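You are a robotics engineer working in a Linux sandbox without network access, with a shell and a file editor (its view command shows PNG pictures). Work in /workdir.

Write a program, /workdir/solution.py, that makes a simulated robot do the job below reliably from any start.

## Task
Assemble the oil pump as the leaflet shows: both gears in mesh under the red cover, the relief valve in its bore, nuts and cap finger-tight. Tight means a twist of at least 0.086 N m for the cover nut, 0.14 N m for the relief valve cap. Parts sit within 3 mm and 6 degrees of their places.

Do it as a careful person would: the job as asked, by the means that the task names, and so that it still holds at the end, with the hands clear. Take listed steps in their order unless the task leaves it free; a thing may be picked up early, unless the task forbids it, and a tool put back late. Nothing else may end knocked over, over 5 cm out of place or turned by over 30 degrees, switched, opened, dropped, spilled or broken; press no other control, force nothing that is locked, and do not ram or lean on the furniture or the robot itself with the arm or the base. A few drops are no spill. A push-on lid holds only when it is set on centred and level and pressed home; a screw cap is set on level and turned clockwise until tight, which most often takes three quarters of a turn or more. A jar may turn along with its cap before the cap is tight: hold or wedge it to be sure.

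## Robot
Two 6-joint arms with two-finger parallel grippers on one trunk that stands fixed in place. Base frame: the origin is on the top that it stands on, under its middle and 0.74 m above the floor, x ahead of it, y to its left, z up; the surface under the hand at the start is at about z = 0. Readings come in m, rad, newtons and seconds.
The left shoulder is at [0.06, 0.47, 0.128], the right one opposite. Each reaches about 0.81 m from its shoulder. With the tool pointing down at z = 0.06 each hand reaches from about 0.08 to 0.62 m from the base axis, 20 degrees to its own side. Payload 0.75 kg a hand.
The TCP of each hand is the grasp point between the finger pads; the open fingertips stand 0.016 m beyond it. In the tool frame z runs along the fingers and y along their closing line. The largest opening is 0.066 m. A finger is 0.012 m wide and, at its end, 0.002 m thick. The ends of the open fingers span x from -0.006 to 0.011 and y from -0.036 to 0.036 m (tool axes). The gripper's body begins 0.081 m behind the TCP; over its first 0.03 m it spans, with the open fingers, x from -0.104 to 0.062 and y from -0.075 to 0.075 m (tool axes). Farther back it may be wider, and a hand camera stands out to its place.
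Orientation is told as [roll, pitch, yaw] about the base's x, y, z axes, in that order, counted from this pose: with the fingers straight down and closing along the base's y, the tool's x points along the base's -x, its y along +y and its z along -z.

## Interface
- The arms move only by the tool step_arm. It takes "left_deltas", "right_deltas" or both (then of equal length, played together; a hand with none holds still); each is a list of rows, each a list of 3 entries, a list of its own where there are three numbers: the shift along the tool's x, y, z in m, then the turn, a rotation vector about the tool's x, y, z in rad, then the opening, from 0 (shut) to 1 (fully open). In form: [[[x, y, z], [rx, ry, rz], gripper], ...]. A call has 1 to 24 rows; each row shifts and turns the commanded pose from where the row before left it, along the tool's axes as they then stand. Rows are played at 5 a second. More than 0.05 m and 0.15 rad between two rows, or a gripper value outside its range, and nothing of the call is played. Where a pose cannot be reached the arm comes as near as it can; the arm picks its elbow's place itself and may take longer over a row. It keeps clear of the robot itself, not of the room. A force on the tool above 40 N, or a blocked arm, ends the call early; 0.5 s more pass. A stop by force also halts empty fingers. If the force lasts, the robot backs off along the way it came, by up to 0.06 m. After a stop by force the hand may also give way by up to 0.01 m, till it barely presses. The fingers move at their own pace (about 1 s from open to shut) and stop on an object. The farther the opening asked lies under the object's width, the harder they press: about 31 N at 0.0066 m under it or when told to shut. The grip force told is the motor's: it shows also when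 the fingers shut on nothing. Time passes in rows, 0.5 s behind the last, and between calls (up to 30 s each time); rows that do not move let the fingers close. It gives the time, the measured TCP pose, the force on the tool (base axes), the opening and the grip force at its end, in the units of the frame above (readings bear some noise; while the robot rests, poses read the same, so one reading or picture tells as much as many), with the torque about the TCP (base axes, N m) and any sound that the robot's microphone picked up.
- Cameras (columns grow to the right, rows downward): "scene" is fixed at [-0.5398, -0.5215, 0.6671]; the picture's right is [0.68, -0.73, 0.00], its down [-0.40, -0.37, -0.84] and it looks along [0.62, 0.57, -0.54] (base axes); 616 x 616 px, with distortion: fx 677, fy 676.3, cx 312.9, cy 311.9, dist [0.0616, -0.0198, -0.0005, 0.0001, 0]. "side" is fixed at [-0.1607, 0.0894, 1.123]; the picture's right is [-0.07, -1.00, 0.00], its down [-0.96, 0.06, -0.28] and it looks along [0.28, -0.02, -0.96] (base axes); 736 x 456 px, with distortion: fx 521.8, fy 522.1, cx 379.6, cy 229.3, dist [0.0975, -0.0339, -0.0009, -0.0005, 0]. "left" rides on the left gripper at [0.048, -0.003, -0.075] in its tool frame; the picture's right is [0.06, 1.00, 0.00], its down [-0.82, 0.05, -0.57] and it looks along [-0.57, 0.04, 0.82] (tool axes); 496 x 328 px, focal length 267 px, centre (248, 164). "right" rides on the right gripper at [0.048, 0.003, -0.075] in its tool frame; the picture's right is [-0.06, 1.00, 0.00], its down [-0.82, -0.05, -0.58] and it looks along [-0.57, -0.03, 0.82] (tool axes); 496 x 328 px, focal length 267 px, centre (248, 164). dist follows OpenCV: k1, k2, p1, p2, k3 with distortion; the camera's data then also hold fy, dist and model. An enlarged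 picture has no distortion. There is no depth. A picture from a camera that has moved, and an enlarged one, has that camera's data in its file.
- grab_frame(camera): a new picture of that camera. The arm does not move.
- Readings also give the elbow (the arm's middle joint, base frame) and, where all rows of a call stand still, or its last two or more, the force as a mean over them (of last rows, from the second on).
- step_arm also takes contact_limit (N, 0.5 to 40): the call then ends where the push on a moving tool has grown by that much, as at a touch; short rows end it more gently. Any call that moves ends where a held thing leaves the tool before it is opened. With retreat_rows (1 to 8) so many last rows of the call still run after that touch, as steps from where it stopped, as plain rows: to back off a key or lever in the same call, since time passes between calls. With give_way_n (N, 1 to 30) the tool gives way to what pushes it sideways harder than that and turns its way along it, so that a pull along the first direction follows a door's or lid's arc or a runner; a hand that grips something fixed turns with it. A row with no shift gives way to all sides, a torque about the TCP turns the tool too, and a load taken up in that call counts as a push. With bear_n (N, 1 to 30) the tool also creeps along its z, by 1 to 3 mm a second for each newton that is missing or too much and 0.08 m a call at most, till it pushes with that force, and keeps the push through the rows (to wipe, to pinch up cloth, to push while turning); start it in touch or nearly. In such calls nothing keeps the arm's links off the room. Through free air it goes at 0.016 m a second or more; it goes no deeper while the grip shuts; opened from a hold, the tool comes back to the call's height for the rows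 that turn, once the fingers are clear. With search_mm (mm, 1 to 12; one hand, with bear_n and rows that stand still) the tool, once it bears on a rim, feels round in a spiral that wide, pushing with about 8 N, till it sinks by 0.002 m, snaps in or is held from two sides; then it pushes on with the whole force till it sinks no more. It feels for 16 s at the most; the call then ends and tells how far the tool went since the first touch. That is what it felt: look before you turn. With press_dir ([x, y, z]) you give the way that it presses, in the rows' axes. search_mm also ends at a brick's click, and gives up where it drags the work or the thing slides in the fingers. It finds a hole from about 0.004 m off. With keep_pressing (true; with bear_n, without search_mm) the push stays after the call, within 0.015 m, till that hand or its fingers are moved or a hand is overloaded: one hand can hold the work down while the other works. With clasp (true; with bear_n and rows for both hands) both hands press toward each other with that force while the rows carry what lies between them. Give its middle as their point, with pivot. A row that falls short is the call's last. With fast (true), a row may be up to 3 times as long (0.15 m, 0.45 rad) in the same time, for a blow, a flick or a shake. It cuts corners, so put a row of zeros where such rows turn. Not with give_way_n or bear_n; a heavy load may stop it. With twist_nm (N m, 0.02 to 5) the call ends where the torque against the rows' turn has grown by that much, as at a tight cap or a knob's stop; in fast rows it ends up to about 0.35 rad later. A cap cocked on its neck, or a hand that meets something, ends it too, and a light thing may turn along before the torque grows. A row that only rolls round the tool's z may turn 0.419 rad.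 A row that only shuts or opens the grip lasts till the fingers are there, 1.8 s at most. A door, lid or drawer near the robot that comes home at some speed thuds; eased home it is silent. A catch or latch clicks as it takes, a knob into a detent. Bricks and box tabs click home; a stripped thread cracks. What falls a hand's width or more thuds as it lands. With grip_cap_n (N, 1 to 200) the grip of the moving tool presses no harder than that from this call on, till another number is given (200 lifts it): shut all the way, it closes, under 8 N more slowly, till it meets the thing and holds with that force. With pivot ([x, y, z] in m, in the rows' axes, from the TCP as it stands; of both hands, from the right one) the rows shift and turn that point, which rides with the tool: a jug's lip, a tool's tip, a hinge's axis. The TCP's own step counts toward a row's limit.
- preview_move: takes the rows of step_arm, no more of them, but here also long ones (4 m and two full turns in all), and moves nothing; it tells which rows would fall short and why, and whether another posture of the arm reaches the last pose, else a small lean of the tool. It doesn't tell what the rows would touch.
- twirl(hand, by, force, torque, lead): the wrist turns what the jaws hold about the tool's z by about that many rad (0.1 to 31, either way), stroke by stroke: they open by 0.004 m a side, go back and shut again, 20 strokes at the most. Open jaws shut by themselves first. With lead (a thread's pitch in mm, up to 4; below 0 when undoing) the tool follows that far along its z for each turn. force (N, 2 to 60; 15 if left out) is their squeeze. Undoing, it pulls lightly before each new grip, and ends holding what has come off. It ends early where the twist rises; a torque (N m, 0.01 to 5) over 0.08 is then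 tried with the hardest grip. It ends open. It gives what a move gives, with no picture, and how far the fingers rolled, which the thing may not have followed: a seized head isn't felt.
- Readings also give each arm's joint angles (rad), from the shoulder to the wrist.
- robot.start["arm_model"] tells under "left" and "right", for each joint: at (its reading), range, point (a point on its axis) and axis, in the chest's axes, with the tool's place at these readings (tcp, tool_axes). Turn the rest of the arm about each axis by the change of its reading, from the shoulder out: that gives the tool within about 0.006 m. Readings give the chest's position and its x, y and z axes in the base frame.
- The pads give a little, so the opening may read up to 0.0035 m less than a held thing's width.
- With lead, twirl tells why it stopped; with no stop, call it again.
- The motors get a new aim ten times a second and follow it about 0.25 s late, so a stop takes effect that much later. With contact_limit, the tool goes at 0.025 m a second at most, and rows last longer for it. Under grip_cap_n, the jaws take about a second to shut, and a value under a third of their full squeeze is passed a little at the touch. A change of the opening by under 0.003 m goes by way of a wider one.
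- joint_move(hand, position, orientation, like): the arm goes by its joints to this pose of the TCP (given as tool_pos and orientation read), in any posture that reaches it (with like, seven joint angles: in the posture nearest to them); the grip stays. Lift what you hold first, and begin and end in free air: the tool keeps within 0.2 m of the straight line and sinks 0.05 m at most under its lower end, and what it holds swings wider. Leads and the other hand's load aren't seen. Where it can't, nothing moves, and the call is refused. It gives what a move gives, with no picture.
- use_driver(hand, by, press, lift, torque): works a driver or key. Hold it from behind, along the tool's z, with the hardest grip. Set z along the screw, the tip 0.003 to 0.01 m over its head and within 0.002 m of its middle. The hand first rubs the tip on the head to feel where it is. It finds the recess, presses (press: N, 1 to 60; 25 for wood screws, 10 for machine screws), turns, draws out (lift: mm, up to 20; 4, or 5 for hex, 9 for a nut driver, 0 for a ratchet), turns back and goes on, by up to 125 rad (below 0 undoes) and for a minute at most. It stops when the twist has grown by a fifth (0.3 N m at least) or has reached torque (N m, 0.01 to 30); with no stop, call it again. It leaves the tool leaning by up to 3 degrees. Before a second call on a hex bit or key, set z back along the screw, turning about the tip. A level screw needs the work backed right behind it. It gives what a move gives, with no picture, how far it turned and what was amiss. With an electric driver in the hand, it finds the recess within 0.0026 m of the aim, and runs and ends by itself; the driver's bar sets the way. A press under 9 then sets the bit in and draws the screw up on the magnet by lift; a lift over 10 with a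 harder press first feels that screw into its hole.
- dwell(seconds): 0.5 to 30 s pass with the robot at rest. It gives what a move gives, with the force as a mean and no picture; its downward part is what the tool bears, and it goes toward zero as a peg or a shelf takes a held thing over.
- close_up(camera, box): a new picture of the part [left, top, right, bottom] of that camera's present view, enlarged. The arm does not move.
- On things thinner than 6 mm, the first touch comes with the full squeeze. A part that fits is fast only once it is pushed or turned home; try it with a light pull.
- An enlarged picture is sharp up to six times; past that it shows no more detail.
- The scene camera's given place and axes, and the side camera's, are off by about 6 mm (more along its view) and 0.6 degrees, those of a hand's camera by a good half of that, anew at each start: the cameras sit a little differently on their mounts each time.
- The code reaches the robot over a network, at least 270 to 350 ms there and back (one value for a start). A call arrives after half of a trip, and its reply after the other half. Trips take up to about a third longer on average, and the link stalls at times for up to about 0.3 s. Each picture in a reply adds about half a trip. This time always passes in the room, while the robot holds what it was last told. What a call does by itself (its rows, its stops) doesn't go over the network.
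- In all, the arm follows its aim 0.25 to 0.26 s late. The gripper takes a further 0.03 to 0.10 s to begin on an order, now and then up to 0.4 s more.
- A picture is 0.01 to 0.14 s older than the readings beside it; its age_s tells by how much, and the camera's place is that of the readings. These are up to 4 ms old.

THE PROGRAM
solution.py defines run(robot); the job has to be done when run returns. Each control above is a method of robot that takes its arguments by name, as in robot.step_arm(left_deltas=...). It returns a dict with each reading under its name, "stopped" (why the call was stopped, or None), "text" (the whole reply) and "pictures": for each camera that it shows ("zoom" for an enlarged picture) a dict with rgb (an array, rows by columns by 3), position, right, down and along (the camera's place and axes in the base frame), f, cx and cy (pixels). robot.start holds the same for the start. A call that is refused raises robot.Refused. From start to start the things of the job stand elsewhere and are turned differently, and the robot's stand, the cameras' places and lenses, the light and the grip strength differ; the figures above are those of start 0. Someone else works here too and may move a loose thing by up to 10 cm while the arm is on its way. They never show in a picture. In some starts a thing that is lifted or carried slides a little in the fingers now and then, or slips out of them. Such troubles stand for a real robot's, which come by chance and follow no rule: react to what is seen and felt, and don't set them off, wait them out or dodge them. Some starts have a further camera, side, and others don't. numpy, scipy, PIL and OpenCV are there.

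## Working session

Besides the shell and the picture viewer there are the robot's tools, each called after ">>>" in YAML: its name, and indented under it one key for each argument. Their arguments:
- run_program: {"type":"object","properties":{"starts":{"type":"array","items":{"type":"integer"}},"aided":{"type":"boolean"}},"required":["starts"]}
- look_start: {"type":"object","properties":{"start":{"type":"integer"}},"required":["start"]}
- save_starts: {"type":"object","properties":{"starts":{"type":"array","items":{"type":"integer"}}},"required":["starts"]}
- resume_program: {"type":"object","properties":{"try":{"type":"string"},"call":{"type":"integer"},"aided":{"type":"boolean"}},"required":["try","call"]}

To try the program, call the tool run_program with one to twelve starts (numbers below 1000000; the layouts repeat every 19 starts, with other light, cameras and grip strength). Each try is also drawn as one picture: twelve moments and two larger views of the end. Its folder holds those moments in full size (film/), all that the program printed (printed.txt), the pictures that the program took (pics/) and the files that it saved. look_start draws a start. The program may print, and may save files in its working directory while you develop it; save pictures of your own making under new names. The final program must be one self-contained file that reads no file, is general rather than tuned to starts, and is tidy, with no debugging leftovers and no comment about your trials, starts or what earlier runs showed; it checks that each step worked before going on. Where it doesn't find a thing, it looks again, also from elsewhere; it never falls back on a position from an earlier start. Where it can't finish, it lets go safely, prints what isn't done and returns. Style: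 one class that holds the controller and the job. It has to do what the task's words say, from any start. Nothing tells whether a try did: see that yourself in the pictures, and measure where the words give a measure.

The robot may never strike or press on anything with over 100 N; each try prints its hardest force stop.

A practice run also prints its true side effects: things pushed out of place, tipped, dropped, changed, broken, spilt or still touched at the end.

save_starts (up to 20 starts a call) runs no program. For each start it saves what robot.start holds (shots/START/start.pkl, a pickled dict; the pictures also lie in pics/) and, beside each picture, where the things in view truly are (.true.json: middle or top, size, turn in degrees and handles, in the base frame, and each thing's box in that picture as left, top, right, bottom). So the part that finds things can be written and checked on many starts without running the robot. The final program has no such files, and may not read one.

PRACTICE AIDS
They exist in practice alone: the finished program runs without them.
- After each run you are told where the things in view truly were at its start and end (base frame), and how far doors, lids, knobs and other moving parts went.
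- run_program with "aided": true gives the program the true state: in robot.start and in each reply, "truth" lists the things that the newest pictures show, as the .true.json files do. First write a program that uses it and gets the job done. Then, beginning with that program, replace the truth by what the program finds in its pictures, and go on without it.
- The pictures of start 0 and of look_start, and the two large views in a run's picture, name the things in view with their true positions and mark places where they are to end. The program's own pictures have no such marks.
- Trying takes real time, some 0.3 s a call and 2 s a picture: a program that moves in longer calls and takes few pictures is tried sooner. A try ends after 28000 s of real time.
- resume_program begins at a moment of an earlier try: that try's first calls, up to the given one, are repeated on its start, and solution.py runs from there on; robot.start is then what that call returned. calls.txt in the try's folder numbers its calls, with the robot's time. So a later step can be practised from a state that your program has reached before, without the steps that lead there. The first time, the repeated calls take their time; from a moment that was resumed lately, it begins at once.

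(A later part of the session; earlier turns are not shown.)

View /workdir/tmp/m.png

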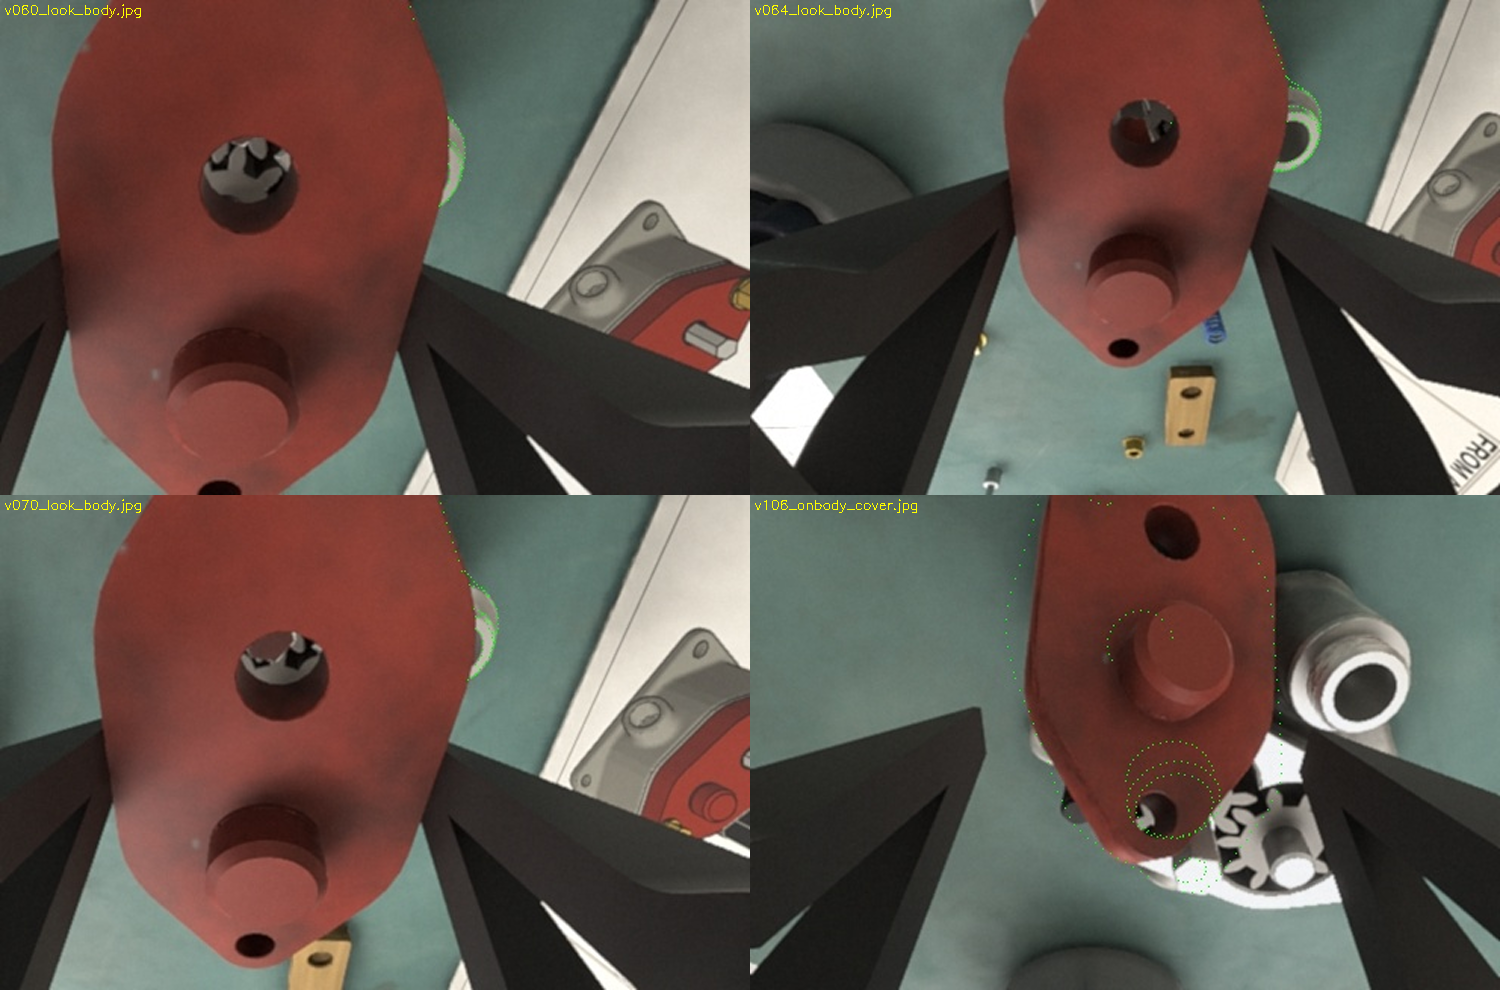

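```bash
cd /workdir && cat src/d_arm.py
```

```text
# ------------------------------------------------------- models of the robot

FULL_GAP, TIP_Z = 66.0, 15.4
DOWN = np.diag([-1.0, 1.0, -1.0])
FINGER = [Solid(corners_of(((-2.2, 9.2), (-0.2, 2.2), (16,)), ((-16.5, 18), (3, 17), (-24,)),
                           ((-35, 26), (7, 36), (-81,)))),
          Solid(corners_of(((0, 29.5), (7, 42), (-81, -51))))]
PALM = [Solid(corners_of(box)) for box in (
    ((-35, 38), (-75, 75), (-135, -81)), ((-104, -30), (-26, 26), (-150, -81)),
    ((35, 62), (-22, 22), (-115, -68)), ((-40, 40), (-40, 40), (-230, -135)))]

# The hand as balls (x, y, z, radius), as the robot sees it when it keeps clear of itself.
HAND_BALLS = np.array([(x, side * y, z, radius) for side in (1, -1) for x, y, z, radius in (
    (2, 33.5, 0, 8), (1, 40, -42, 21), (0, 48, -86, 26), (-93, 7, -123, 17), (60, 6, -100, 1))])


def finger_poses(gap):
    return [pose(EY * side * gap / 2, np.diag([1, side, 1])) for side in (1, -1)]


def fingers_shape(gap):
    """The edges of both fingers that the hand's camera sees, in the tool's frame."""
    s = Shape('grey', 1, 2 * np.pi, 0.6)
    for T in finger_poses(gap):
        for edge in (((8.6, 0, TIP_Z), (-1.44, 0, TIP_Z)), ((-1.44, 0, TIP_Z), (-15.3, 3.6, -24)),
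                     ((8.6, 1.2, TIP_Z), (17.3, 16, -24)), ((1.7, 2.0, -1.6), (10.3, 5.8, -43.9))):
            s.line(*apply(T, edge))
    return s


def turn_between(axis, a, b):
    """The angle about an axis that takes direction a nearest to direction b."""
    return np.arctan2(np.linalg.det([axis, a, b]), a @ b - (a @ axis) * (b @ axis))


class Camera:
    """A fixed camera; errors is the estimated step from its given pose to its true one."""

    def __init__(self, name, start):
        self.name = name
        self.picture = start['pictures'][name]
        self.mount = camera_pose(self.picture)
        self.doubt = np.array([7, 7, 7, 0.01, 0.01, 0.01])
        self.errors = np.zeros(6)
        self.q = None

    def eye(self, q):
        return nudged(self.mount, self.errors)

    def slopes(self, q, point):
        """The step of a pose seen at this point per unit of each error."""
        lever = np.cross(np.eye(3), point - self.eye(q)[:3, 3]).T
        return np.block([[np.eye(3), lever], [np.zeros((3, 3)), np.eye(3)]])


class Arm(Camera):
    """An arm with its camera: errors of the mount, of the joints' zeros, and their sag."""
    JOINTS = [0, 1, 3, 4, 5, 6]
    # A joint rests off its command by its droop and friction, which grow with its torque.
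    DROOP = np.array([0, 3.6, 1.0, 0, 0, 0]) * 1e-3
    FRICTION = np.array([2.4, 5.5, 0, 1.2, 4.0, 3]) * 1e-3
    LOAD_FRICTION = np.array([0, 1.8, 1.7, 0, 0, 0]) * 1e-3
    GIVE = np.array([0, 1, 1, 0, 0, 0]) / 80
    LEAST_STEP = np.array([0.35, 1.4, 0.5, 0.7, 0.7, 2.0]) * 1e-3

    def __init__(self, name, start):
        super().__init__(name, start)
        model, chest = start['arm_model'][name], np.array(start['chest position']) * 1000
        self.zero, self.limits, points, axes = (np.array(model[key], float)[self.JOINTS]
                                                for key in ('at', 'range', 'point', 'axis'))
        self.points, self.axes = points * 1000 + chest.round(), unit(axes)
        self.base = self.points[1] * (1, 1, 0)
        self.outward = EY * np.sign(self.base[1])
        self.home = pose(np.array(model['tcp']) * 1000 + chest.round(),
                         rot(rotvec(np.array(model['tool_axes']).T)))
        self.doubt = np.r_[[3] * 3, [0.007] * 3, 0.015, 0.02, 0.02, 0.05, 0.04, 0.04,
                           1e-6, 0.002, 0.003, 0.012, 0.008, 1e-6]
        self.errors = np.zeros(18)
        self.read(start)
        self.mount = inv(self.chain(self.q)[0]) @ self.mount
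        self.command = self.q.copy()
        self.opening = FULL_GAP
        self.way = np.ones(6)                  # the way that each joint last moved
        self.trim = {1: np.zeros(6), -1: np.zeros(6)}  # learnt part of the lead, for each way
        self.held = None
        self.hold = None                       # pose of the held part in the tool's frame
        self.width = 0.0                       # width of the held part between the pads
        self.hold_share = 1.0                  # how well that pose matched the last picture
        self.adrift = True                     # whether the command is not known exactly
        self.walled = True                     # whether a wall may stand right beside its foot
        self.parked = False

    def read(self, reply):
        """Take in a reply; its joint angles and tool pose together give finer angles."""
        q = np.array(reply[self.name + '_joint angles'])[self.JOINTS]
        turned = Rotation.from_euler('xyz', reply[self.name + '_orientation']).as_matrix()
        told = pose(np.array(reply[self.name + '_tool_pos']) * 1000, turned @ DOWN)
        T, points, axes = self.chain(q)
        weights = 1 / np.array([0.12] * 3 + [7e-4] * 3)
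        slopes = np.c_[np.cross(axes, T[:3, 3] - points), axes] * weights
        self.q = q + np.linalg.solve(slopes @ slopes.T + np.eye(6) / 6e-4 ** 2,
                                     slopes @ (between(T, told) * weights))
        self.gap = reply[self.name + '_finger_gap'] * 1000
        self.torque = np.array(reply[self.name + '_torque'])

    def chain(self, q):
        """The tool's pose and the joints' points and axes for these angles."""
        R, shift = np.eye(3), np.zeros(3)
        points, axes = np.empty((2, 6, 3))
        for j, angle in enumerate(q - self.zero):
            points[j], axes[j] = R @ self.points[j] + shift, R @ self.axes[j]
            R = R @ rot(self.axes[j] * angle)
            shift = points[j] - R @ self.points[j]
        return pose(shift, R) @ self.home, points, axes

    def gravity(self, q):
        """The torque of the links' weight on each joint, in N m."""
        T, p, axes = self.chain(q)
        moments = np.array([0 * p[0], 0.2 * p[1] + 0.6 * p[2], 0.4 * p[3], 0.3 * p[4],
                            0.47 * p[5] + 0.23 * T[:3, 3], 0 * p[5]])
        carried = np.array([2.2, 2.2, 1.4, 1.0, 0.7, 0])
        levers = np.cumsum(moments[::-1], 0)[::-1] - carried[:, None] * p
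        return 9.81e-3 * (levers[:, 0] * axes[:, 1] - levers[:, 1] * axes[:, 0])

    def slant(self, q):
        """How far the true joint angles lie from the read ones."""
        return self.errors[6:12] + self.errors[12:] * self.gravity(q)

    def tool(self, q=None):
        q = self.q if q is None else q
        return self.chain(q + self.slant(q))[0]

    def lens(self):
        return nudged(self.mount, self.errors[:6])

    def eye(self, q):
        return self.tool(q) @ self.lens()

    def slopes(self, q, point):
        T, points, axes = self.chain(q + self.slant(q))
        R = T[:3, :3]
        lever = np.cross(R.T, point - apply(T, self.lens()[:3, 3])).T
        joints = np.c_[np.cross(axes, point - points), axes].T
        return np.c_[np.block([[R, lever], [0 * R, R]]), joints, joints * self.gravity(q)]

    def solve(self, T):
        """The joint readings at which the tool truly stands at T, or None."""
        p, a, turns = self.points, self.axes, np.zeros(6)
        wrist = apply(T @ inv(self.home), p[4]) - p[1]
        upper, fore = p[2] - p[1], p[4] - p[2]
        bend = (wrist @ wrist - upper @ upper - fore @ fore) / 2 / np.sqrt((upper @ upper) * (fore @ fore))
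        if abs(bend) > 0.96:
            return None
        turns[0] = turn_between(a[0], p[4] - p[1], wrist)
        turns[2] = np.arccos(bend) - turn_between(a[2], upper, fore)
        R = rot(a[0] * turns[0])
        turns[1] = turn_between(a[1], upper + rot(a[2] * turns[2]) @ fore, R.T @ wrist)
        R = R @ rot(a[1] * turns[1]) @ rot(a[2] * turns[2])
        rest = R.T @ T[:3, :3] @ self.home[:3, :3].T
        turns[3] = turn_between(a[3], a[5], rest @ a[5])
        rest = rot(-a[3] * turns[3]) @ rest
        turns[4] = turn_between(a[4], a[5], rest @ a[5])
        turns[5] = turn_between(a[5], a[4], rot(-a[4] * turns[4]) @ rest @ a[4])
        q = self.zero + turns
        reached, points, axes = self.chain(q)
        slopes = np.c_[np.cross(axes, reached[:3, 3] - points), axes].T
        q += np.linalg.lstsq(slopes, between(reached, T), rcond=None)[0]
        q = wrap(q - self.slant(q - self.errors[6:12]))
        inside = (q > self.limits[:, 0] + 0.04) & (q < self.limits[:, 1] - 0.04)
        return q if inside.all() and q[4] > 0.25 and abs(q[3]) < 1.7 else None

    def leeway(self, q):
        """How far the arm is from the wall, and from being stopped short of its foot or the trunk."""
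        T, points, axes = self.chain(q)
        balls = apply(T, HAND_BALLS[:, :3])
        rooms = [np.linalg.norm(np.cross(balls - (21, 0, 60), (-0.373, 0, 0.928)), axis=1) - 25]
        for middle, radius, top, rim in ((self.base, 95, 75, 24), (0 * EZ, 30, 42, 28)):
            beyond = np.c_[np.linalg.norm((balls - middle)[:, :2], axis=1) - radius, balls[:, 2] - top]
            rooms.append(np.linalg.norm(np.maximum(beyond, 0), axis=1) - rim)
        if not self.walled:
            return np.min(rooms - HAND_BALLS[:, 3])
        rooms.append(95 - (balls - self.base) @ self.outward)
        elbow = points[2] + self.errors[6:8] @ np.cross(axes[:2], points[2] - points[:2])
        return min(np.min(rooms - HAND_BALLS[:, 3]), 50 - (elbow - self.base) @ self.outward)

    def lead(self, q):
        """How far the command has to lie beyond q for the joints to come to rest there."""
        torque = self.gravity(q)
        return (self.way * (self.FRICTION + self.LOAD_FRICTION * np.abs(torque)) - self.DROOP * torque
                + np.where(self.way > 0, self.trim[1], self.trim[-1]))

    def drift(self):
        """The part of the learnt lead that is the same both ways."""
        return (self.trim[1] + self.trim[-1]) / 2

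    def balance(self, q):
        """The command that urges no joint away from q."""
        return q - self.DROOP * self.gravity(q) + self.drift()

    def press(self, force):
        """The command that makes the tool bear down with this force, beyond the joints' friction."""
        T, points, axes = self.chain(self.q)
        urge = -force * np.cross(axes, T[:3, 3] - points)[:, 2] / 1000 * self.GIVE
        self.way = np.where(urge, np.sign(urge), self.way)
        return np.where(urge, self.q + self.lead(self.q) + urge, self.command)

    def solids(self, T, gap):
        """The gripper at tool pose T, as solids with their poses."""
        fingers = [(solid, T @ side) for solid in FINGER for side in finger_poses(gap)]
        return fingers + [(solid, T) for solid in PALM]


class Calibration:
    """Estimates the errors of all arms and cameras from what they have seen.

    A landmark is a part that stands upright on the table, at an unknown x, y and yaw.
    """

    def __init__(self, cameras):
        self.cameras = cameras
        self.landmarks = []
        self.sightings = []
        self.finger_sightings = []
        ends = np.cumsum([len(camera.errors) for camera in cameras])
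        self.columns = {c: np.arange(end - len(c.errors), end) for c, end in zip(cameras, ends)}
        self.doubt = np.concatenate([camera.doubt for camera in cameras])
        self.spread = np.diag(self.doubt ** 2)

    def add_landmark(self, T):
        self.landmarks.append(np.r_[T[:2, 3], yaw_of(T)])
        return len(self.landmarks) - 1

    def landmark(self, index):
        x, y, yaw = self.landmarks[index]
        return upright(x, y, 0, yaw)

    @staticmethod
    def weights(match, eye, size):
        """Whitening matrix for a match, allowing for flaws of the model and of the arm."""
        ray = np.r_[match.T[:3, 3] - eye[:3, 3], 0, 0, 0] * 0.12 / size
        spread = np.linalg.inv(match.information + np.diag([1e-4] * 3 + [0.1] * 3))
        spread = 2 * spread + np.outer(ray, ray) + np.diag([0.3 ** 2] * 3 + [(0.002 + 0.08 / size) ** 2] * 3)
        return np.linalg.inv(np.linalg.cholesky(spread))

    def add(self, camera, eye, match, size, index):
        """Take in a match; it opens a new landmark unless it agrees with that of this index."""
        weights = self.weights(match, eye, size)
        if index is not None:
            misfit = between(match.T, self.landmark(index))
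            spread = self.expected(camera, index) + np.linalg.inv(weights.T @ weights)
            if misfit @ np.linalg.solve(spread, misfit) > 40:
                index = None
        if index is None:
            index = self.add_landmark(match.T)
        self.sightings.append((camera, camera.q, inv(eye) @ match.T, weights, index))
        self.solve()
        return index

    def add_fingers(self, arm, match):
        self.finger_sightings.append((arm, inv(arm.lens()) @ match.T, self.weights(match, arm.lens(), 40)))
        self.solve()

    def slopes(self, camera, q, point, index):
        which = np.r_[self.columns[camera], len(self.doubt) + 3 * index + np.arange(3)]
        return which, np.c_[camera.slopes(q, point), -np.eye(6)[:, [0, 1, 5]]]

    def expected(self, camera, index):
        """The covariance of a landmark's pose as this camera would see it now."""
        which, slopes = self.slopes(camera, camera.q, self.landmark(index)[:3, 3], index)
        return slopes @ self.spread[np.ix_(which, which)] @ slopes.T

    def solve(self, rounds=2):
        loose = np.zeros(3 * len(self.landmarks))
        prior = np.r_[self.doubt ** -2, loose + 1e-4]
        for _ in range(rounds):
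            terms = []
            for arm, seen, weights in self.finger_sightings:
                slopes = np.eye(6)
                slopes[:3, 3:] = np.cross(np.eye(3), -arm.lens()[:3, 3]).T
                terms.append((self.columns[arm][:6], slopes, between(arm.lens() @ seen, np.eye(4)), weights))
            for camera, q, seen, weights, index in self.sightings:
                T = camera.eye(q) @ seen
                terms.append((*self.slopes(camera, q, T[:3, 3], index), between(T, self.landmark(index)), weights))
            normal = np.diag(prior)
            pull = -prior * np.concatenate([camera.errors for camera in self.cameras] + [loose])
            for which, slopes, misfit, weights in terms:
                slopes, misfit = weights @ slopes, weights @ misfit
                trust = 1 / np.sqrt(1 + misfit @ misfit / 12)
                normal[np.ix_(which, which)] += trust * slopes.T @ slopes
                pull[which] += trust * slopes.T @ misfit
            self.spread = np.linalg.inv(normal)
            step = self.spread @ pull
            for camera in self.cameras:
                camera.errors += step[self.columns[camera]]
            for landmark, change in zip(self.landmarks, step[len(self.doubt):].reshape(-1, 3)):
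                landmark += change
```

```bash
cd /workdir && for d in runs/030_* runs/029_*; do echo "$d: $(awk '/PLAN cover/{p=1} /DONE cover/{p=0} p' $d/log.txt | grep -E 'look_body|HIDDEN|SHORT' | head -7 | sed -E 's/.*look_body share ([0-9.]+) ([0-9]+) T.*yaw ([-0-9.]+).*lm (.*)/\1|\2|\3|\4/; s/.*HIDDEN.*/HID/; s/.*SHORT cover/S/' | tr '\n' ' ')"; done
```

```text
runs/030_start17: 0.825|217|155.6|6 0.841|251|155.3|6 S -0.21 0.801|437|155.3|6 
runs/030_start20: 0.791|254|-168.1|15 0.843|286|-167.9|15 S -0.05 0.786|467|-168.0|15 
runs/030_start33: 0.819|138|-71.2|6 0.873|204|-70.9|6 S 5.414 0.842|467|-71.4|6 
runs/030_start50: 0.798|253|11.7|5 0.81|363|12.0|5 S -0.876 0.823|582|11.7|5 
runs/030_start53: 0.781|219|-126.6|5 0.693|202|-126.6|5 S -0.32 0.796|432|-126.6|5 
runs/030_start60: 0.896|221|147.8|6 0.865|274|147.8|6 S -0.282 0.762|471|147.7|6 
runs/030_start61: HID 0.922|90|-173.0|13 S -0.166 0.746|637|-172.6|13 
runs/030_start62: 0.812|287|-131.6|5 0.823|367|-131.3|5 S -0.443 0.822|465|-131.2|5 
runs/030_start63: 0.871|240|90.7|6 0.91|299|90.9|6 S -0.452 0.808|469|91.0|6 
runs/030_start64: 0.83|452|-84.9|11 0.796|377|-85.0|11 S -0.467 0.805|420|-85.0|11 
runs/030_start66: 0.87|215|17.2|9 0.811|323|16.6|9 S -0.834 0.804|449|16.4|9 
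runs/030_start67: 0.717|127|-93.4|10 0.78|127|-95.8|10 S 32.576 0.836|220|-96.3|11 S 32.68 0.804|219|-95.5|12 S 32.775 
runs/029_start48: 0.789|171|-84.1|5 0.91|300|-83.3|5 S -0.252 0.853|496|-83.8|5 
runs/029_start49: 0.799|498|-161.9|11 0.808|506|-161.7|11 S -0.579 0.84|663|-161.2|11 
runs/029_start50: 0.74|470|11.2|5 0.783|520|11.3|5 S -0.786 0.84|586|11.4|5 
runs/029_start51: HID 0.876|121|78.6|11 0.955|179|78.9|11 S -0.661 0.869|519|78.6|11 
runs/029_start52: 0.874|174|-70.7|7 0.9|229|-70.9|7 S -1.258 0.858|457|-71.0|7 
runs/029_start53: 0.787|216|-126.8|5 0.728|213|-126.9|5 S -0.616 0.788|448|-126.6|5 
runs/029_start54: 0.877|220|175.5|6 0.849|284|175.3|6 S -0.881 0.805|456|174.4|6 
runs/029_start55: 0.795|219|155.3|11 0.833|246|154.8|11 S -0.751 0.773|485|155.5|11 
runs/029_start56: 0.875|480|83.6|6 0.878|542|83.7|6 S -0.336 0.847|563|83.9|6 
runs/029_start57: 0.906|479|101.5|11 0.888|472|101.5|11 S -0.247 0.873|511|101.3|11 
runs/029_start58: 0.829|234|-168.2|15 0.858|232|-167.9|15 S -0.323 0.791|425|-168.1|15 
runs/029_start60: 0.869|260|147.8|6 0.894|284|147.5|6 S -0.219 0.775|476|147.5|6 
```

```bash
cd /workdir && cat src/f_bench.py
```

```text
# ---------------------------------------------------------- model of the bench

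# Where each kind can be gripped: x and z of the pads' middle, width, turn between grips, cost.
GEAR_GRIPS = [(0, 43, 13, 18, 0), (0, 25, 41, 36, 40), (0, 7, 13, 18, 50)]
GRIPS = {'body': [(POCKET_X, 43, 58.7, 180, 0), (-POCKET_X, 43, 58.7, 180, 0)],
         'drive': GEAR_GRIPS, 'idler': GEAR_GRIPS,
         'cover': [(2, 8, 56.5, 180, 0), (POCKET_X, 20.5, 22, 15, 25)],
         'nut': [(0, 8, 14, 10, 0), (0, 1, 19, 15, 45)],
         'plunger': [(0, 32.5, 6.7, 15, 0), (0, 9, 13.9, 15, 30)],
         'spring': [(0, 24, 12, 15, 0), (0, 14, 12, 15, 30)],
         'cap': [(0, 20, 27, 10, 0), (0, 6, 27, 30, 30)]}
PAD_Z = 11.0
# The tilts at which a kind may be let go on the bench; from under 42 degrees it falls upright.
RELEASES = {**RESTS, 'nut': (0, 20, 40, 90, 105, 180), 'cap': (0, 15, 90, 180)}
# Each thread's pitch, the length over which it runs down, and the twist that counts as tight.
THREADS = {'nut': (1.2, 7.2, 0.086), 'cap': (1.5, 6.0, 0.14)}
TWIST_MARGIN = 0.07  # for the wrist's friction, which shows in the twist that is read
# The leaflet's steps: the part, its seat in the body's frame, how far over that it begins to engage.
STEPS = [('drive', upright(-POCKET_X, 0, POCKET_Z - TEETH_Z0), 22),
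         ('idler', upright(POCKET_X, 0, POCKET_Z - TEETH_Z0), 22),
         ('cover', upright(0, 0, DECK_Z), 34),
         ('nut', upright(STUD_X, 0, DECK_Z + COVER_Z), 15),
         ('nut', upright(-STUD_X, 0, DECK_Z + COVER_Z), 15),
         ('plunger', upright(0, TOWER_Y, 34), 24),
         ('spring', upright(0, TOWER_Y, 48), 22),
         ('cap', upright(0, TOWER_Y, 48), 29)]


def tube(radius, start, end):
    """Points on the surface of a column."""
    centres = np.linspace(start, end, int(np.linalg.norm(np.subtract(end, start)) / 15) + 2)
    circle = np.pad(ring(radius, corners=int(radius / 2.5) + 4), ((0, 0), (0, 1)))
    return (centres[:, None] + circle).reshape(-1, 3)


def tips_height(T, gap):
    return T[2] @ (3.5, 0, TIP_Z, 1) - 5 * abs(T[2, 0]) - (gap / 2 + 2) * abs(T[2, 1])


class Grip:
    """A pose G of the tool in a part's frame."""

    def __init__(self, G, width, cost=0.0):
        self.G, self.width, self.cost = G, width, cost
        self.wide = min(width + 12, FULL_GAP)
        self.spin = upright(0, 0, 0, -np.arctan2(G[1, 1], G[0, 1]))  # turns the closing line onto x

    def at(self, T):
        """The tool's pose for the part at T, raised a little if the fingertips would meet the bench."""
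        T = T @ self.G
        return raised(T, min(max(1 - tips_height(T, self.wide), 0), 3.5))


@functools.cache
def grips_of(kind, leans, dearest=np.inf, shifts=(0,)):
    """The grips, leaning by these degrees and so far off centre, that touch with the pads alone."""
    pads, cloud, grips = pose((0 if kind in THREADS else -3, 0, -PAD_Z)), Part(kind).cloud, []
    for x, z, across, step, cost in GRIPS[kind]:
        for turn, lean, shift in itertools.product(range(0, 360, step), leans, shifts):
            skew = abs(wrap(turn, 60)) if kind in THREADS and z > 2 else 0
            width = across * np.cos((30 - skew) * DEG) / np.cos(30 * DEG)
            G = upright(x, 0, z, turn * DEG) @ pose(EX * shift, rot(EY * lean * DEG) @ DOWN) @ pads
            inside = (FINGER[0].outside(apply(inv(G @ side), cloud)).max(1).min() < 0
                      for side in finger_poses(width + 1) + finger_poses(width + 10))
            price = cost + 40 * bool(skew) + 6 * abs(shift)
            if price <= dearest and abs(shift) < 0.7 * width and not any(inside):
                grips.append(Grip(G, width, price + 20 * bool(lean) + 0.5 * abs(lean)))
    return grips


class Bench:
    """What stands on the bench, and the poses and routes that keep clear of it."""

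    def __init__(self, arms):
        self.arms = arms
        self.parts = [Part(kind) for kind in [*SHAPES, 'nut']]
        self.body = self.parts[0]
        self.fixtures = {}  # points on the things that stay, and the margin to keep from them
        self.screens = []   # the same things as solids that block the view
        self.letdowns = []  # the arms and tool poses with which a try has failed
        self.set_fixture('foot', tube(48, (0, 0, 0), (0, 0, 60)), 7)
        self.set_fixture('trunk', tube(22, (0, 0, 60), (-125, 0, 460)), 7)
        for arm, (radius, height) in itertools.product(arms, ((100, 12), (62, 85), (38, 160))):
            self.set_fixture((arm.name, radius), tube(radius, arm.base, arm.base + height * EZ), 6)

    def set_fixture(self, name, points, margin):
        self.fixtures[name] = points, margin
        self.screens = [(Solid(corners), np.eye(4)) for corners, _ in self.fixtures.values()]

    def known(self, but=()):
        return [part for part in self.parts if part.T is not None and part not in but]

    def obstacles(self, but=()):
        """Points on everything except these parts, and the margin to keep from each."""
        clouds = list(self.fixtures.values())
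        clouds += [(apply(part.T, part.cloud), 0 if part.seat is not None or part is self.body else 2)
                   for part in self.known(but)]
        return np.vstack([np.c_[points, np.full(len(points), margin)] for points, margin in clouds])

    def rested(self, part, T, eye, doubt):
        """A seen pose, moved along the line of sight till the part rests on something; and how high."""
        if not part.shape.period and abs(T[2, 2]) < 0.45:
            level = part.resting(90, np.arctan2(T[0, 2], -T[1, 2]))
            T = pose(part.middle(T) - part.middle(level)) @ level
        ray, cloud = (part.middle(T) - eye) * 0.17 / part.shape.reach, apply(T, part.cloud)
        heights = np.arange(1 if part is self.body or 'rack' in part.kind else 85)
        shifts = np.outer(heights - cloud[:, 2].min(), (ray * ray[2] + EZ) / (ray[2] ** 2 + 1))
        sunk, sinking = (sum((thing.shape.contains(apply(inv(thing.T), cloud + shifts[:, None] - EZ * depth)).mean(1)
                              for thing in self.known([part])), 0 * heights) for depth in (0, 2.5))
        cost = (shifts[:, 2] / (doubt + abs(ray[2]))) ** 2 + 100 * sunk + (heights > 0) * np.where(sinking > sunk, 12, 80)
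        return pose(shifts[cost.argmin()]) @ T, cost.argmin()

    def clearance(self, arm, T, gap, obstacles, load=None):
        """The room left round the gripper at tool pose T, and round the load in it."""
        solids = arm.solids(T, gap) + ([(load.solid, T @ arm.hold)] if load else [])
        near = obstacles[np.linalg.norm(obstacles[:, :3] - apply(T, -80 * EZ), axis=1) < 190]
        room = min(apply(T, corners_of(((-104, 62), (-26, 26), (-75,)), ((0,), (-75, 75), (-81,))))[:, 2].min() - 6, 40)
        room = min(room, 5 * tips_height(T, gap))
        for solid, at in solids if len(near) else ():
            room = min(room, (solid.outside(apply(inv(at), near[:, :3])).max(1) - near[:, 3]).min())
        return room

    def pose_cost(self, arm, T, gap, obstacles, approach):
        """How awkward it is to come to tool pose T from another; infinite if it cannot be done."""
        q, before = arm.solve(T), arm.solve(approach)
        if q is None or before is None or min(q[2], before[2]) < 0.75:
            return np.inf
        leeway = min(map(arm.leeway, (q, (q + before) / 2, before))) - 3
        room = self.clearance(arm, T, gap, obstacles)
        if min(room, leeway) < 0:
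            return np.inf
        high = obstacles[obstacles[:, 3] > 2]
        roomy = min(self.clearance(arm, at, gap, high) for at in (T, approach))
        reach = np.linalg.norm((backed(T, 200)[:3, 3] - arm.base)[:2])
        facing = 0 if self.body.T is None or apart(T, self.body.T) > 70 else (inv(T) @ self.body.T)[0, 3]
        letdowns = sum(other is arm and np.linalg.norm(between(T, at) * (1, 1, 1, 40, 40, 40)) < 20
                       for other, at in self.letdowns)
        faults = (4 * (5 - room), 0.5 * (25 - roomy), 2 * (12 - leeway), 0.15 * (reach - 480),
                  0.15 * (190 - reach), 20 * (abs(q[5]) - 2.6), 30 * (0.6 - q[4]), abs(q[5]),
                  200 * (q[2] - 2.55), 0.1 * facing + 7, 15 * letdowns)
        return np.maximum(faults, 0).sum() if roomy > 0 else np.inf

    def lifted(self, arm, T, height):
        """The joint angles for a pose over T, drawn in or out as far as the reach demands."""
        outward = unit((T[:3, 3] - arm.base) * (1, 1, 0))
        for shift in (0, -20, 20, -45, 45, -80, 80):
            q = arm.solve(pose(outward * shift + EZ * height) @ T)
            if q is not None and q[2] > 0.6 and arm.leeway(q) > (2 if height < 70 else 12):
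                return q
        return None

    @staticmethod
    def stride(a, b):
        """The number of rows that it takes from one set of joint angles to another."""
        change = np.abs(b - a)
        return max(np.linalg.norm(change[:3] * (15, 13, 11)), 7.5 * (change[0] + change[3] + change[5]), 7 * change[4])

    def route(self, arm, goal):
        """Joint waypoints from where the arm is to the goal that keep clear of everything."""
        obstacles = self.obstacles([arm.held])
        gap = max(arm.gap, arm.opening)
        start, end = arm.tool(), arm.tool(goal)

        def room(q):
            T = arm.tool(q)
            lowest = apply(T @ arm.hold, arm.held.cloud)[:, 2].min() if arm.held else T[2, 3] - TIP_Z
            return min(lowest, arm.leeway(q), self.clearance(arm, T, gap, obstacles, arm.held))

        def clear(a, b):
            key = a.tobytes(), b.tobytes(), wanted
            if key not in checked:
                steps = np.linspace(a, b, int(2 * self.stride(a, b)) + 2)
                checked[key] = all(room(q) > min(wanted, *[r - 2 + 3 * self.stride(q, e) for e, r in ends])
                                   for q in steps)
            return checked[key]

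        checked, ends = {}, [(q, room(q)) for q in (arm.q, goal)]
        ups, downs = ([q] + [self.lifted(arm, T, h) for h in (35, 75, 120, 190)]
                      for q, T in ((arm.q, start), (goal, end)))
        random = np.random.default_rng(0)
        for detours, wanted in ((0, 12), (12, 12), (0, 5), (0, 0), (40, 3)):
            vias = [] if detours else [None]
            while len(vias) < detours:
                place = start[:3, 3] + random.random() * (end - start)[:3, 3] + random.normal(0, 90, 3)
                place[0], place[2] = np.clip(place[0], 0, 280 if arm.held else 420), random.uniform(130, 280)
                via = arm.solve(pose(place, DOWN))
                if via is not None:
                    via[5] = arm.q[5] + (goal - arm.q)[5] * random.choice([0, 1, random.uniform(-0.5, 1.5)])
                    vias += [via] * int(abs(via[5]) < 3)
            routes = [[q for q in (arm.q, up, via, down, goal) if q is not None]
                      for up, via, down in itertools.product(ups, vias, downs)]
            for waypoints in sorted(routes, key=lambda route: sum(map(self.stride, route, route[1:]))):
                if all(map(clear, waypoints, waypoints[1:])):
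                    return waypoints
        return None

    def lookouts(self):
        """Poses high over the bench: the arm, the tool's pose and the cells that its camera sees."""
        obstacles, found = self.obstacles(), []
        for arm, bearing, reach, yaw in itertools.product(self.arms, (5, 30, 55, 80), (275, 380), range(0, 360, 45)):
            place = arm.base + rot(-EZ * arm.outward[1] * bearing * DEG) @ (reach, 0, 230)
            T = upright(*place, yaw * DEG) @ pose(rotation=DOWN)
            if self.pose_cost(arm, T, FULL_GAP, obstacles, T) < 10:
                view = View(arm.picture, T @ arm.lens(), arm.solids(T, FULL_GAP)[:4] + self.screens)
                near = np.linalg.norm(BENCH_CELLS - view.T[:3, 3], axis=1) < 480
                found.append((arm, T, near & view.open_to(BENCH_CELLS) & view.open_to(BENCH_CELLS + 70 * EZ)))
        return found

    def cheapest(self, part, arms, grips, source, targets, rise, spun=False):
        """The best (cost, arm, grip, target) for taking a part from a pose, or from the hand.

        If spun, the targets turn about their own axes so that the fingers close level.
        """
        obstacles, costs = self.obstacles([part]), {}

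        def cost(arm, T, gap, approach):
            key = arm.name, gap, (T * (20, 20, 20, 1) + 0.123).round().astype(int).tobytes()
            if key not in costs:
                costs[key] = self.pose_cost(arm, T, gap, obstacles, approach) if T[2, 2] < -0.4 else np.inf
            return costs[key]

        best = np.inf, None, None, None
        for grip, arm in itertools.product(sorted(grips, key=lambda grip: grip.cost), arms):
            taking = grip.cost
            if source is not None and taking < best[0]:
                T = grip.at(source)
                taking += cost(arm, T, grip.wide, backed(T, 35)) + 40 * abs(T[2, 1]) if abs(T[2, 1]) < 0.7 else np.inf
            for target in targets if taking < best[0] else ():
                target = target @ grip.spin if spun else target
                T = grip.at(target)
                total = taking + cost(arm, T, grip.width + 6, raised(T, rise))
                if total < best[0]:
                    best = total, arm, grip, target
        return best

    def sweep(self, part, place, obstacles):
        """The best (cost, arm, first tool pose, angle) of a stroke that turns a part at this place."""
        grip = grips_of(part.kind, (0,), 0)[0]
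        poses = [upright(*place, -k * 6 * DEG) @ grip.G for k in range(60)]
        best = np.inf, None, None, None
        for arm in self.arms:
            costs = [self.pose_cost(arm, T, 1.16 * grip.width + 4, obstacles, raised(T, 35)) for T in poses]
            rolls = [arm.solve(T)[5] if cost < np.inf else 0 for T, cost in zip(poses, costs)]
            for first, flats in itertools.product(range(60), range(1, 6)):
                span = np.arange(first - 1, first + 10 * flats + 1) % 60
                cost = np.take(costs, span).mean() + 0.2 * np.take(costs, span).max() + 80 / flats
                if cost < best[0] and np.abs(np.diff(np.take(rolls, span))).max() < 1:
                    best = cost, arm, poses[first], flats * np.pi / 3
        return best

    def free_spots(self, part, tilt):
        """Poses for setting a part down in the open, handy for its own side and for the body's."""
        low = self.obstacles([part])
        spots = np.mgrid[80:241:20, -300:301:20].reshape(2, -1).T
        room = cKDTree(low[low[:, 2] < 120, :2]).query(spots)[0] - np.ptp(part.box, axis=1)[:3 if tilt else 2].max() / 2
        cost = np.where(room < 14, np.inf, 0.03 * np.linalg.norm(spots - part.T[:2, 3], axis=1) - np.minimum(room, 50))
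        for T in (part.T, self.body.T):
            base = min((arm.base[:2] for arm in self.arms), key=lambda base: np.linalg.norm(base - T[:2, 3]))
            reach = np.linalg.norm(spots - base, axis=1)
            cost += np.maximum(np.abs(reach - 360) - 80, 0) ** 2 / 200
        chosen = []
        while len(chosen) < 4 and cost.min() < np.inf:
            chosen.append(spots[cost.argmin()])
            cost[np.linalg.norm(spots - chosen[-1], axis=1) < 45] = np.inf
        return [upright(*spot) @ part.resting(lean, yaw * DEG)
                for spot in chosen for yaw in range(0, 360, 30) for lean in {tilt, -tilt}]

    def relay(self, part, source, tilts):
        """An arm and a grip that set a part down in the open, at the first of these tilts that will do."""
        leans = [lean for lean in range(-180, 180, 12) if abs(abs(lean) - tilt_of(source) / DEG) < 62]
        for shifts in ((0,), (4, -4, 7, -7)):
            grips = grips_of(part.kind, tuple(leans), np.inf, shifts)
            for tilt in tilts:
                _, arm, grip, _ = self.cheapest(part, self.arms, grips, source, self.free_spots(part, tilt), 35, True)
                if arm:
                    return arm, grip
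        return None

    def righting(self, part, source):
        """An arm and a grip that set a part down upright, or nearer to that than it is at source."""
        tilts = [tilt for tilt in RELEASES.get(part.kind, [0]) if not tilt or tilt < tilt_of(source) / DEG - 30]
        return self.relay(part, source, tilts)

    def resting_place(self, arm):
        """A pose for setting the held part down: upright, or else lying so that it can be righted."""
        part, grips, makeshift = arm.held, [Grip(inv(arm.hold), arm.width)], None
        for tilt in RELEASES.get(part.kind, [0]):
            options = [self.cheapest(part, [arm], grips, None, [T], 35, True) for T in self.free_spots(part, tilt)]
            for cost, _, _, T in sorted(options, key=lambda option: option[0])[:8]:
                if cost < np.inf and (tilt < 42 or self.righting(part, T)):
                    return T
                makeshift = T if makeshift is None else makeshift
        return part.source if makeshift is None else makeshift
```

```bash
cd /workdir && cat src/e_find.py dev.py dbg.py full.py; cat fin.sh mk.sh ed.py
```

```text
# ------------------------------------------------------------- finding things

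def sheet(x, up):
    """A point of the leaflet's face, by its x and its share of the way up."""
    return np.array([x, -96 + 139 * up, 265 * up])


def leaflet_shape():
    s = Shape('white', 1, 2 * np.pi, 4)
    for up in (0, 0.32, 0.61, 1):
        s.line(sheet(-210, up), sheet(210, up))
    for x, top in ((-210, 1), (0, 0.9), (210, 1)):
        s.line(sheet(x, 0), sheet(x, top))
    return s


LEAFLET = leaflet_shape()
LEAFLET_POINTS = np.array([point for x in np.linspace(-210, 210, 29) for up in np.linspace(0, 1, 21)
                           for point in (sheet(x, up), (x, 192 * up - 96, 0))])
WHOLE_VIEW = None
BENCH_CELLS = np.mgrid[-60:450:10, -540:541:10, 0:1].reshape(3, -1).T.astype(float)


def colour_masks(view):
    """Sort the pixels by how they differ from the green bench around them."""
    r, g, b = cv2.split(np.log(cv2.GaussianBlur(view.rgb.astype(np.float32), (0, 0), 1.0) + 6))
    tones = np.dstack([r - g, b - g, g])
    u, v = view.project(BENCH_CELLS[view.open_to(BENCH_CELLS)]).astype(int).T
    samples = tones[v, u] if len(u) > 20 else tones[::8, ::8].reshape(-1, 3)
    tones -= np.median(samples[samples[:, 0] <= np.percentile(samples[:, 0], 40)], axis=0)
    green = cv2.erode(np.float32((tones[..., 0] < 0.15) & (tones[..., 1] < 0.2)), None, iterations=2)
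    window = (int(60 * view.scale(view.on_plane(view.size / 2, 0))) + 9,) * 2
    tones -= cv2.blur(tones * green[..., None], window) / (cv2.blur(green, window)[..., None] + 0.01)
    red, blue, light = cv2.split(tones)
    masks = {'red': (red > 0.65) & (red + 1.2 * blue > 0.4),
             'brass': (red > 0.3) & (blue < -0.15) & (red + 1.2 * blue <= 0.4),
             'blue': blue > 0.25,
             'white': (red > 0.15) & (light > 0.15) & (red < 0.65),
             'thing': (red + 0.1 * np.abs(light) > 0.13) | (blue > 0.2)}
    masks['grey'] = masks['thing'] & ~(masks['red'] | masks['brass'] | masks['blue'])
    return masks


def find_leaflet(view):
    """Match the leaflet, by its white rim and its three red drawings."""
    masks = colour_masks(view)
    white, red = (cv2.blur(masks[name].astype(np.float32), (5, 5)) for name in ('white', 'red'))
    probes = [(red, x, up, 4) for x, up in ((150, 0.78), (-100, 0.19), (100, 0.13))]
    for rim, weight in ((-10, 1), (14, -1)):
        probes += [(white, x, up, weight) for x in (-180, -30, 30, 180) for up in (-rim / 300, 1 + rim / 300)]
        probes += [(white, side * (210 + rim), up, weight) for side in (1, -1) for up in (0.1, 0.28, 0.45, 0.75)]
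    cells = np.mgrid[-800:900:8, -900:900:8].transpose(1, 2, 0).astype(float)
    maps = [weight * cv2.remap(mask, view.project(np.insert(cells, 2, 265 * up, 2)).astype(np.float32),
                               None, cv2.INTER_LINEAR) for mask, _, up, weight in probes]
    tries = []
    for yaw in np.arange(0, 360, 3) * DEG:
        offsets = (apply(upright(0, 0, 0, yaw), [sheet(*probe[1:3]) for probe in probes]) / 8).round().astype(int)
        total = sum(m[35 + i:i - 35, 35 + j:j - 35] for m, (i, j, _) in zip(maps, offsets))
        i, j = np.unravel_index(total.argmax(), total.shape)
        tries.append((total.max(), upright(*cells[i + 35, j + 35], 0, yaw)))
    score, T = max(tries, key=lambda t: t[0])
    match = refine(LEAFLET, T, [view], [20, 20, 8, 0.01, 0.01, 0.1], (16, 10, 6, 4))
    match.score = score  #DBG
    return match if score > 10 else Match(T)


def blots(view, mask):
    """The patches of a mask that nothing known explains: their middles and sizes in pixels."""
    mask = cv2.morphologyEx(np.uint8(mask), cv2.MORPH_OPEN, np.ones((3, 3), np.uint8))
    pixels = np.argwhere(mask[::2, ::2])[:, ::-1] * 2
    points = view.on_plane(pixels, -0.5)
    keep = ((points > BENCH_CELLS.min(0) - 20) & (points < BENCH_CELLS.max(0) + 20)).all(1)
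    keep[keep] = view.open_to(points[keep])
    left = np.zeros_like(mask[::2, ::2])
    left[tuple(pixels[keep].T[::-1] // 2)] = 1
    _, _, stats, middles = cv2.connectedComponentsWithStats(cv2.erode(left, np.ones((2, 2), np.uint8)))
    found = []
    for (*_, width, height, count), pixel in zip(stats[1:], 2 * middles[1:] - 1):
        area = 4 * (count + width + height)
        if area > 40 * view.scale(view.on_plane(pixel, 10)) ** 2 and count > 0.22 * width * height:
            found.append((pixel, area))
    return sorted(found, key=lambda blot: -blot[1])


def overlap(view, masks, shape, T):
    """How well a shape at T covers pixels of its colour, with none round it, and how many."""
    corners = view.project(apply(T, shape.edges[::5, :3]))
    step = int(np.ptp(corners, axis=0).max() / 40) + 1
    left, top = np.maximum(corners.min(0) - 7 * step, 0).astype(int)
    right, bottom = np.minimum(corners.max(0) + 7 * step, view.size).astype(int)
    if right <= left or bottom <= top:
        return 0.0, 0.0
    v, u = np.mgrid[top:bottom:step, left:right:step]
    eye = view.T[:3, 3]
    points = eye + view.rays(np.c_[u.ravel(), v.ravel()]) * np.linalg.norm(apply(T, EZ * shape.height / 2) - eye)
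    seen = view.open_to(points).reshape(u.shape)
    inside = shape.hides(apply(inv(T), 2 * points - eye), apply(inv(T), eye)).reshape(u.shape)
    away = cv2.distanceTransform(np.uint8(~inside), cv2.DIST_L2, 3)
    rim, filled = seen & (away > 1.5) & (away < 6), (masks['thing'][v, u] * 1.0 + masks[shape.colour][v, u]) / 2
    if (seen & inside).sum() <= 0.6 * inside.sum() or not rim.any():
        return 0.0, 0.0
    return filled[seen & inside].mean() - filled[rim].mean(), filled[seen & inside].sum() * step ** 2


def recognise(view, ray, parts):
    """The part that best explains the thing along a ray, and its match; None if none does."""
    masks, pixel = colour_masks(view), view.project(view.T[:3, 3] + 100 * ray)
    best = -np.inf, None, None
    for part, tilt in [(part, tilt) for part in parts for tilt in RESTS.get(part.kind, [0])]:
        shape, tries = part.shape, []
        period = 2 * np.pi if tilt % 180 else shape.period
        for yaw in np.arange(0, period + 0.01, min(4 / shape.reach, 0.17)):
            T = part.resting(tilt, yaw)
            height = part.middle(T)[2]
            guess = upright(*view.on_plane(pixel, height)[:2]) @ T
            score, shift = view.slide(shape, guess, 6 + shape.reach / 2, 0.4 + shape.reach / 60)
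            tries.append((score, upright(*view.on_plane(pixel + shift, height)[:2]) @ T))
        for score, T in sorted(tries, key=lambda t: -t[0])[:2]:
            match = locate(view, shape, T, 3, 1.3 if tilt else 0) if score > 0.17 else Match(T)
            if match.share > 0.57 and abs(tilt_of(match.T) - tilt * DEG) < 0.25:
                fill, area = overlap(view, masks, shape, match.T)
                merit = 2 * score + match.share + fill
                rank = merit + np.log(match.share * match.count * (area + 1) ** 2) - tilt / 600
                match.parts = score, match.share, fill, merit  #DBG
                if merit > 1.8 and score > 0.2 and rank > best[0]:
                    best = rank, part, match
    return best[1:]


def open_beyond(view, arm):
    """Whether the bright room shows beyond the bench's end beside an arm, rather than a dim wall."""
    def brightness(near, far, rank):
        points = np.array([arm.base + x * EX + y * arm.outward
                           for x in range(120, 200, 5) for y in range(near, far, 5)])
        u, v = view.project(points[view.open_to(points)]).astype(int).T
        return np.log(np.percentile(np.r_[view.rgb[v, u, 0], 0], rank) + 6.0)

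    view.contrast = brightness(200, 330, 90) - brightness(-30, 60, 60)  #DBG
    return brightness(200, 330, 90) - brightness(-30, 60, 60) > 0.5


import glob,pickle,os,sys,json,time
src=''.join(open(f).read() for f in sorted(glob.glob('/workdir/src/[a-y]_*.py')))
open('/workdir/tmp/lib_all.py','w').write(src)
exec(compile(src,'/workdir/tmp/lib_all.py','exec'))
from mont import mont
np.set_printoptions(precision=2,suppress=True,linewidth=170)
NAMES={'oil pump body':'body','drive gear':'drive','idler gear':'idler','pump cover':'cover','cover nut':'nut','relief plunger':'plunger','relief spring':'spring','relief valve cap':'cap'}
def true_pose(t):
    k=NAMES[t['name']]; c=np.array(t['centre'])*1000
    T=upright(c[0],c[1],t['foot_top_z'][0]*1000,t['yaw']*DEG)
    if k=='body': T=T@pose((0,-11.5,0))
    return T
def draw(view,items,crop=None,out=500,gain=1.0):
    im=np.clip(view.rgb[:,:,::-1]*gain,0,255).astype('u1')
    px=[view.outline(s,T)[2] for s,T in items]
    l,t,r,b=0,0,im.shape[1],im.shape[0]
    if crop and len(px[0]):
        l,t=np.maximum(px[0].min(0)-crop,0).astype(int); r,b=np.minimum(px[0].max(0)+crop,view.size).astype(int)
    k=out/max(r-l,b-t)
    im=cv2.resize(im[t:b,l:r],None,fx=k,fy=k,interpolation=cv2.INTER_CUBIC)
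    for p,c in zip(px,[(0,255,0),(255,0,255),(0,255,255),(255,255,0),(0,128,255)]*9):
        for u,v in (p+0.5-(l,t))*k-0.5: cv2.circle(im,(int(round(u*16)),int(round(v*16))),10,c,-1,cv2.LINE_AA,4)
    return im
def last(start=None):
    return sorted(glob.glob('/workdir/runs/*'+(f'_start{start}' if start is not None else '')))[-1]
def undist(p):
    if 'dist' not in p: return p
    K=np.array([[p['f'],0,p['cx']-.5],[0,p['fy'],p['cy']-.5],[0,0,1]]); K2=K.copy(); K2[1,1]=p['f']
    q=dict(p); q['rgb']=cv2.undistort(p['rgb'],K,p['dist'],None,K2); return q
def load_state(path):
    import gzip,types
    exec(open('/workdir/dbg.py').read(),globals())
    m=types.ModuleType('x'); m.__dict__.update(globals()); sys.modules['<run_path>']=sys.modules['solution']=m
    return pickle.load(gzip.open(path))
def pic(d,n):
    k=[int(l.split()[0]) for l in open(d+'/calls.txt') if 'close_up' in l].index(n); n=sorted(int(os.path.basename(f).split('_')[0]) for f in glob.glob(d+'/pics/*_zoom.png'))[k]
    p=json.load(open(f'{d}/pics/{n:03d}_zoom.json')); p['rgb']=cv2.imread(f'{d}/pics/{n:03d}_zoom.png')[:,:,::-1]; return p
def job_at(path):
    st=load_state(path); j=Dev.__new__(Dev); j.__dict__.update(st); j.log=print; return j
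import pickle, time, traceback, types, sys, gzip
np.set_printoptions(precision=2, suppress=True, linewidth=200)
K = np.array([1, 1, 1, 57.3, 57.3, 57.3])
NAMES={'oil pump body':'body','drive gear':'drive','idler gear':'idler','pump cover':'cover','cover nut':'nut','relief plunger':'plunger','relief spring':'spring','relief valve cap':'cap'}
def true_pose(t):
    k=NAMES[t['name']]; c=np.array(t['centre'])*1000
    T=upright(c[0],c[1],t['foot_top_z'][0]*1000,t['yaw']*DEG)
    if k=='body': T=T@pose((0,-11.5,0))
    return T
class Dev(PumpAssembly):
    def __init__(self, robot):
        self.reply = robot.start; self.moves = []; self.n = 0; self.t0 = time.time(); self.lf = open('log.txt', 'w'); self.last = set(); self.calls = 0
        super().__init__(robot)
    def order(self, *a, **k):
        self.calls += 1
        return super().order(*a, **k)
    def log(self, *a):
        print('%d:%.0f/%.0f' % (self.calls, self.reply['time_s'], time.time() - self.t0), *[round(float(x), 3) if isinstance(x, (float, np.floating)) else x for x in a], file=self.lf, flush=True)
    def note(self, reply):
        self.calls += 1
        for t in reply.get('truth') or ():
            key = t['name'], tuple(t['centre']), t.get('yaw'), t.get('tilt')
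            if key not in self.last and t['name'] not in NAMES: self.last.add(key); self.log('    TRUE other', *key)
            if key not in self.last and t['name'] in NAMES:
                self.last.add(key); self.log('    TRUE', NAMES[t['name']], true_pose(t)[:3, 3], t['yaw'], t['tilt'])
    def show(self, name, view, part, match):
        self.n += 1
        T = match.T if name.startswith(('lost', 'onbody')) else part.T
        self.log('#%d' % self.n, name, 'share', match.share, match.count, 'T', T[:3, 3], 'yaw %.1f tilt %.1f' % (yaw_of(T) / DEG, tilt_of(T) / DEG), 'lm', part.landmark)
        im = view.rgb[:, :, ::-1].copy()
        for u, v in view.outline(part.shape, T)[2][::2]: im[int(round(v)), int(round(u))] = (0, 255, 0)
        cv2.imwrite('v%03d_%s.jpg' % (self.n, name.replace(' ', '')), im)
    def state(self, tag):
        self.log('STATE', tag, 'cpu', time.process_time())
        for a in self.arms: self.log(a.name, a.errors[:6] * K, a.errors[6:] / DEG, a.trim[1] * 1e3, a.trim[-1] * 1e3)
        pickle.dump(self.moves, open('moves.pkl', 'wb'))
        mod = types.ModuleType(Arm.__module__); mod.__dict__.update(globals()); sys.modules[Arm.__module__] = mod
        with gzip.open('state_%d.pkl.gz' % self.calls, 'wb', 1) as f: pickle.dump({k: v for k, v in self.__dict__.items() if k not in ('robot', 'lf')}, f)
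    @classmethod
    def load(cls, robot, path):
        mod = types.ModuleType(Arm.__module__); mod.__dict__.update(globals()); sys.modules[Arm.__module__] = sys.modules['<run_path>'] = mod
        j = cls.__new__(cls); j.__dict__.update(pickle.load(gzip.open(path))); j.robot = robot; j.lf = open('log.txt', 'w'); j.t0 = time.time()
        return j
def run(robot):
    j=Dev(robot)
    try: j.assemble()
    except Exception as e: print(repr(e)); j.log(traceback.format_exc())
    j.state('end')
cat src/[a-y]_*.py | grep -v '#DBG$' > solution.py; python3 -m py_compile solution.py
cat src/[a-y]_*.py dbg.py $1 > solution.py; python3 -m py_compile solution.py
def sub(path,*pairs):
    path='/workdir/src/'+path if '/' not in path else path
    s=open(path).read()
    for a,b in zip(pairs[::2],pairs[1::2]):
        if a not in s: print('MISSING in',path,':',a[:70]); continue
        s=s.replace(a,b)
    open(path,'w').write(s)
```

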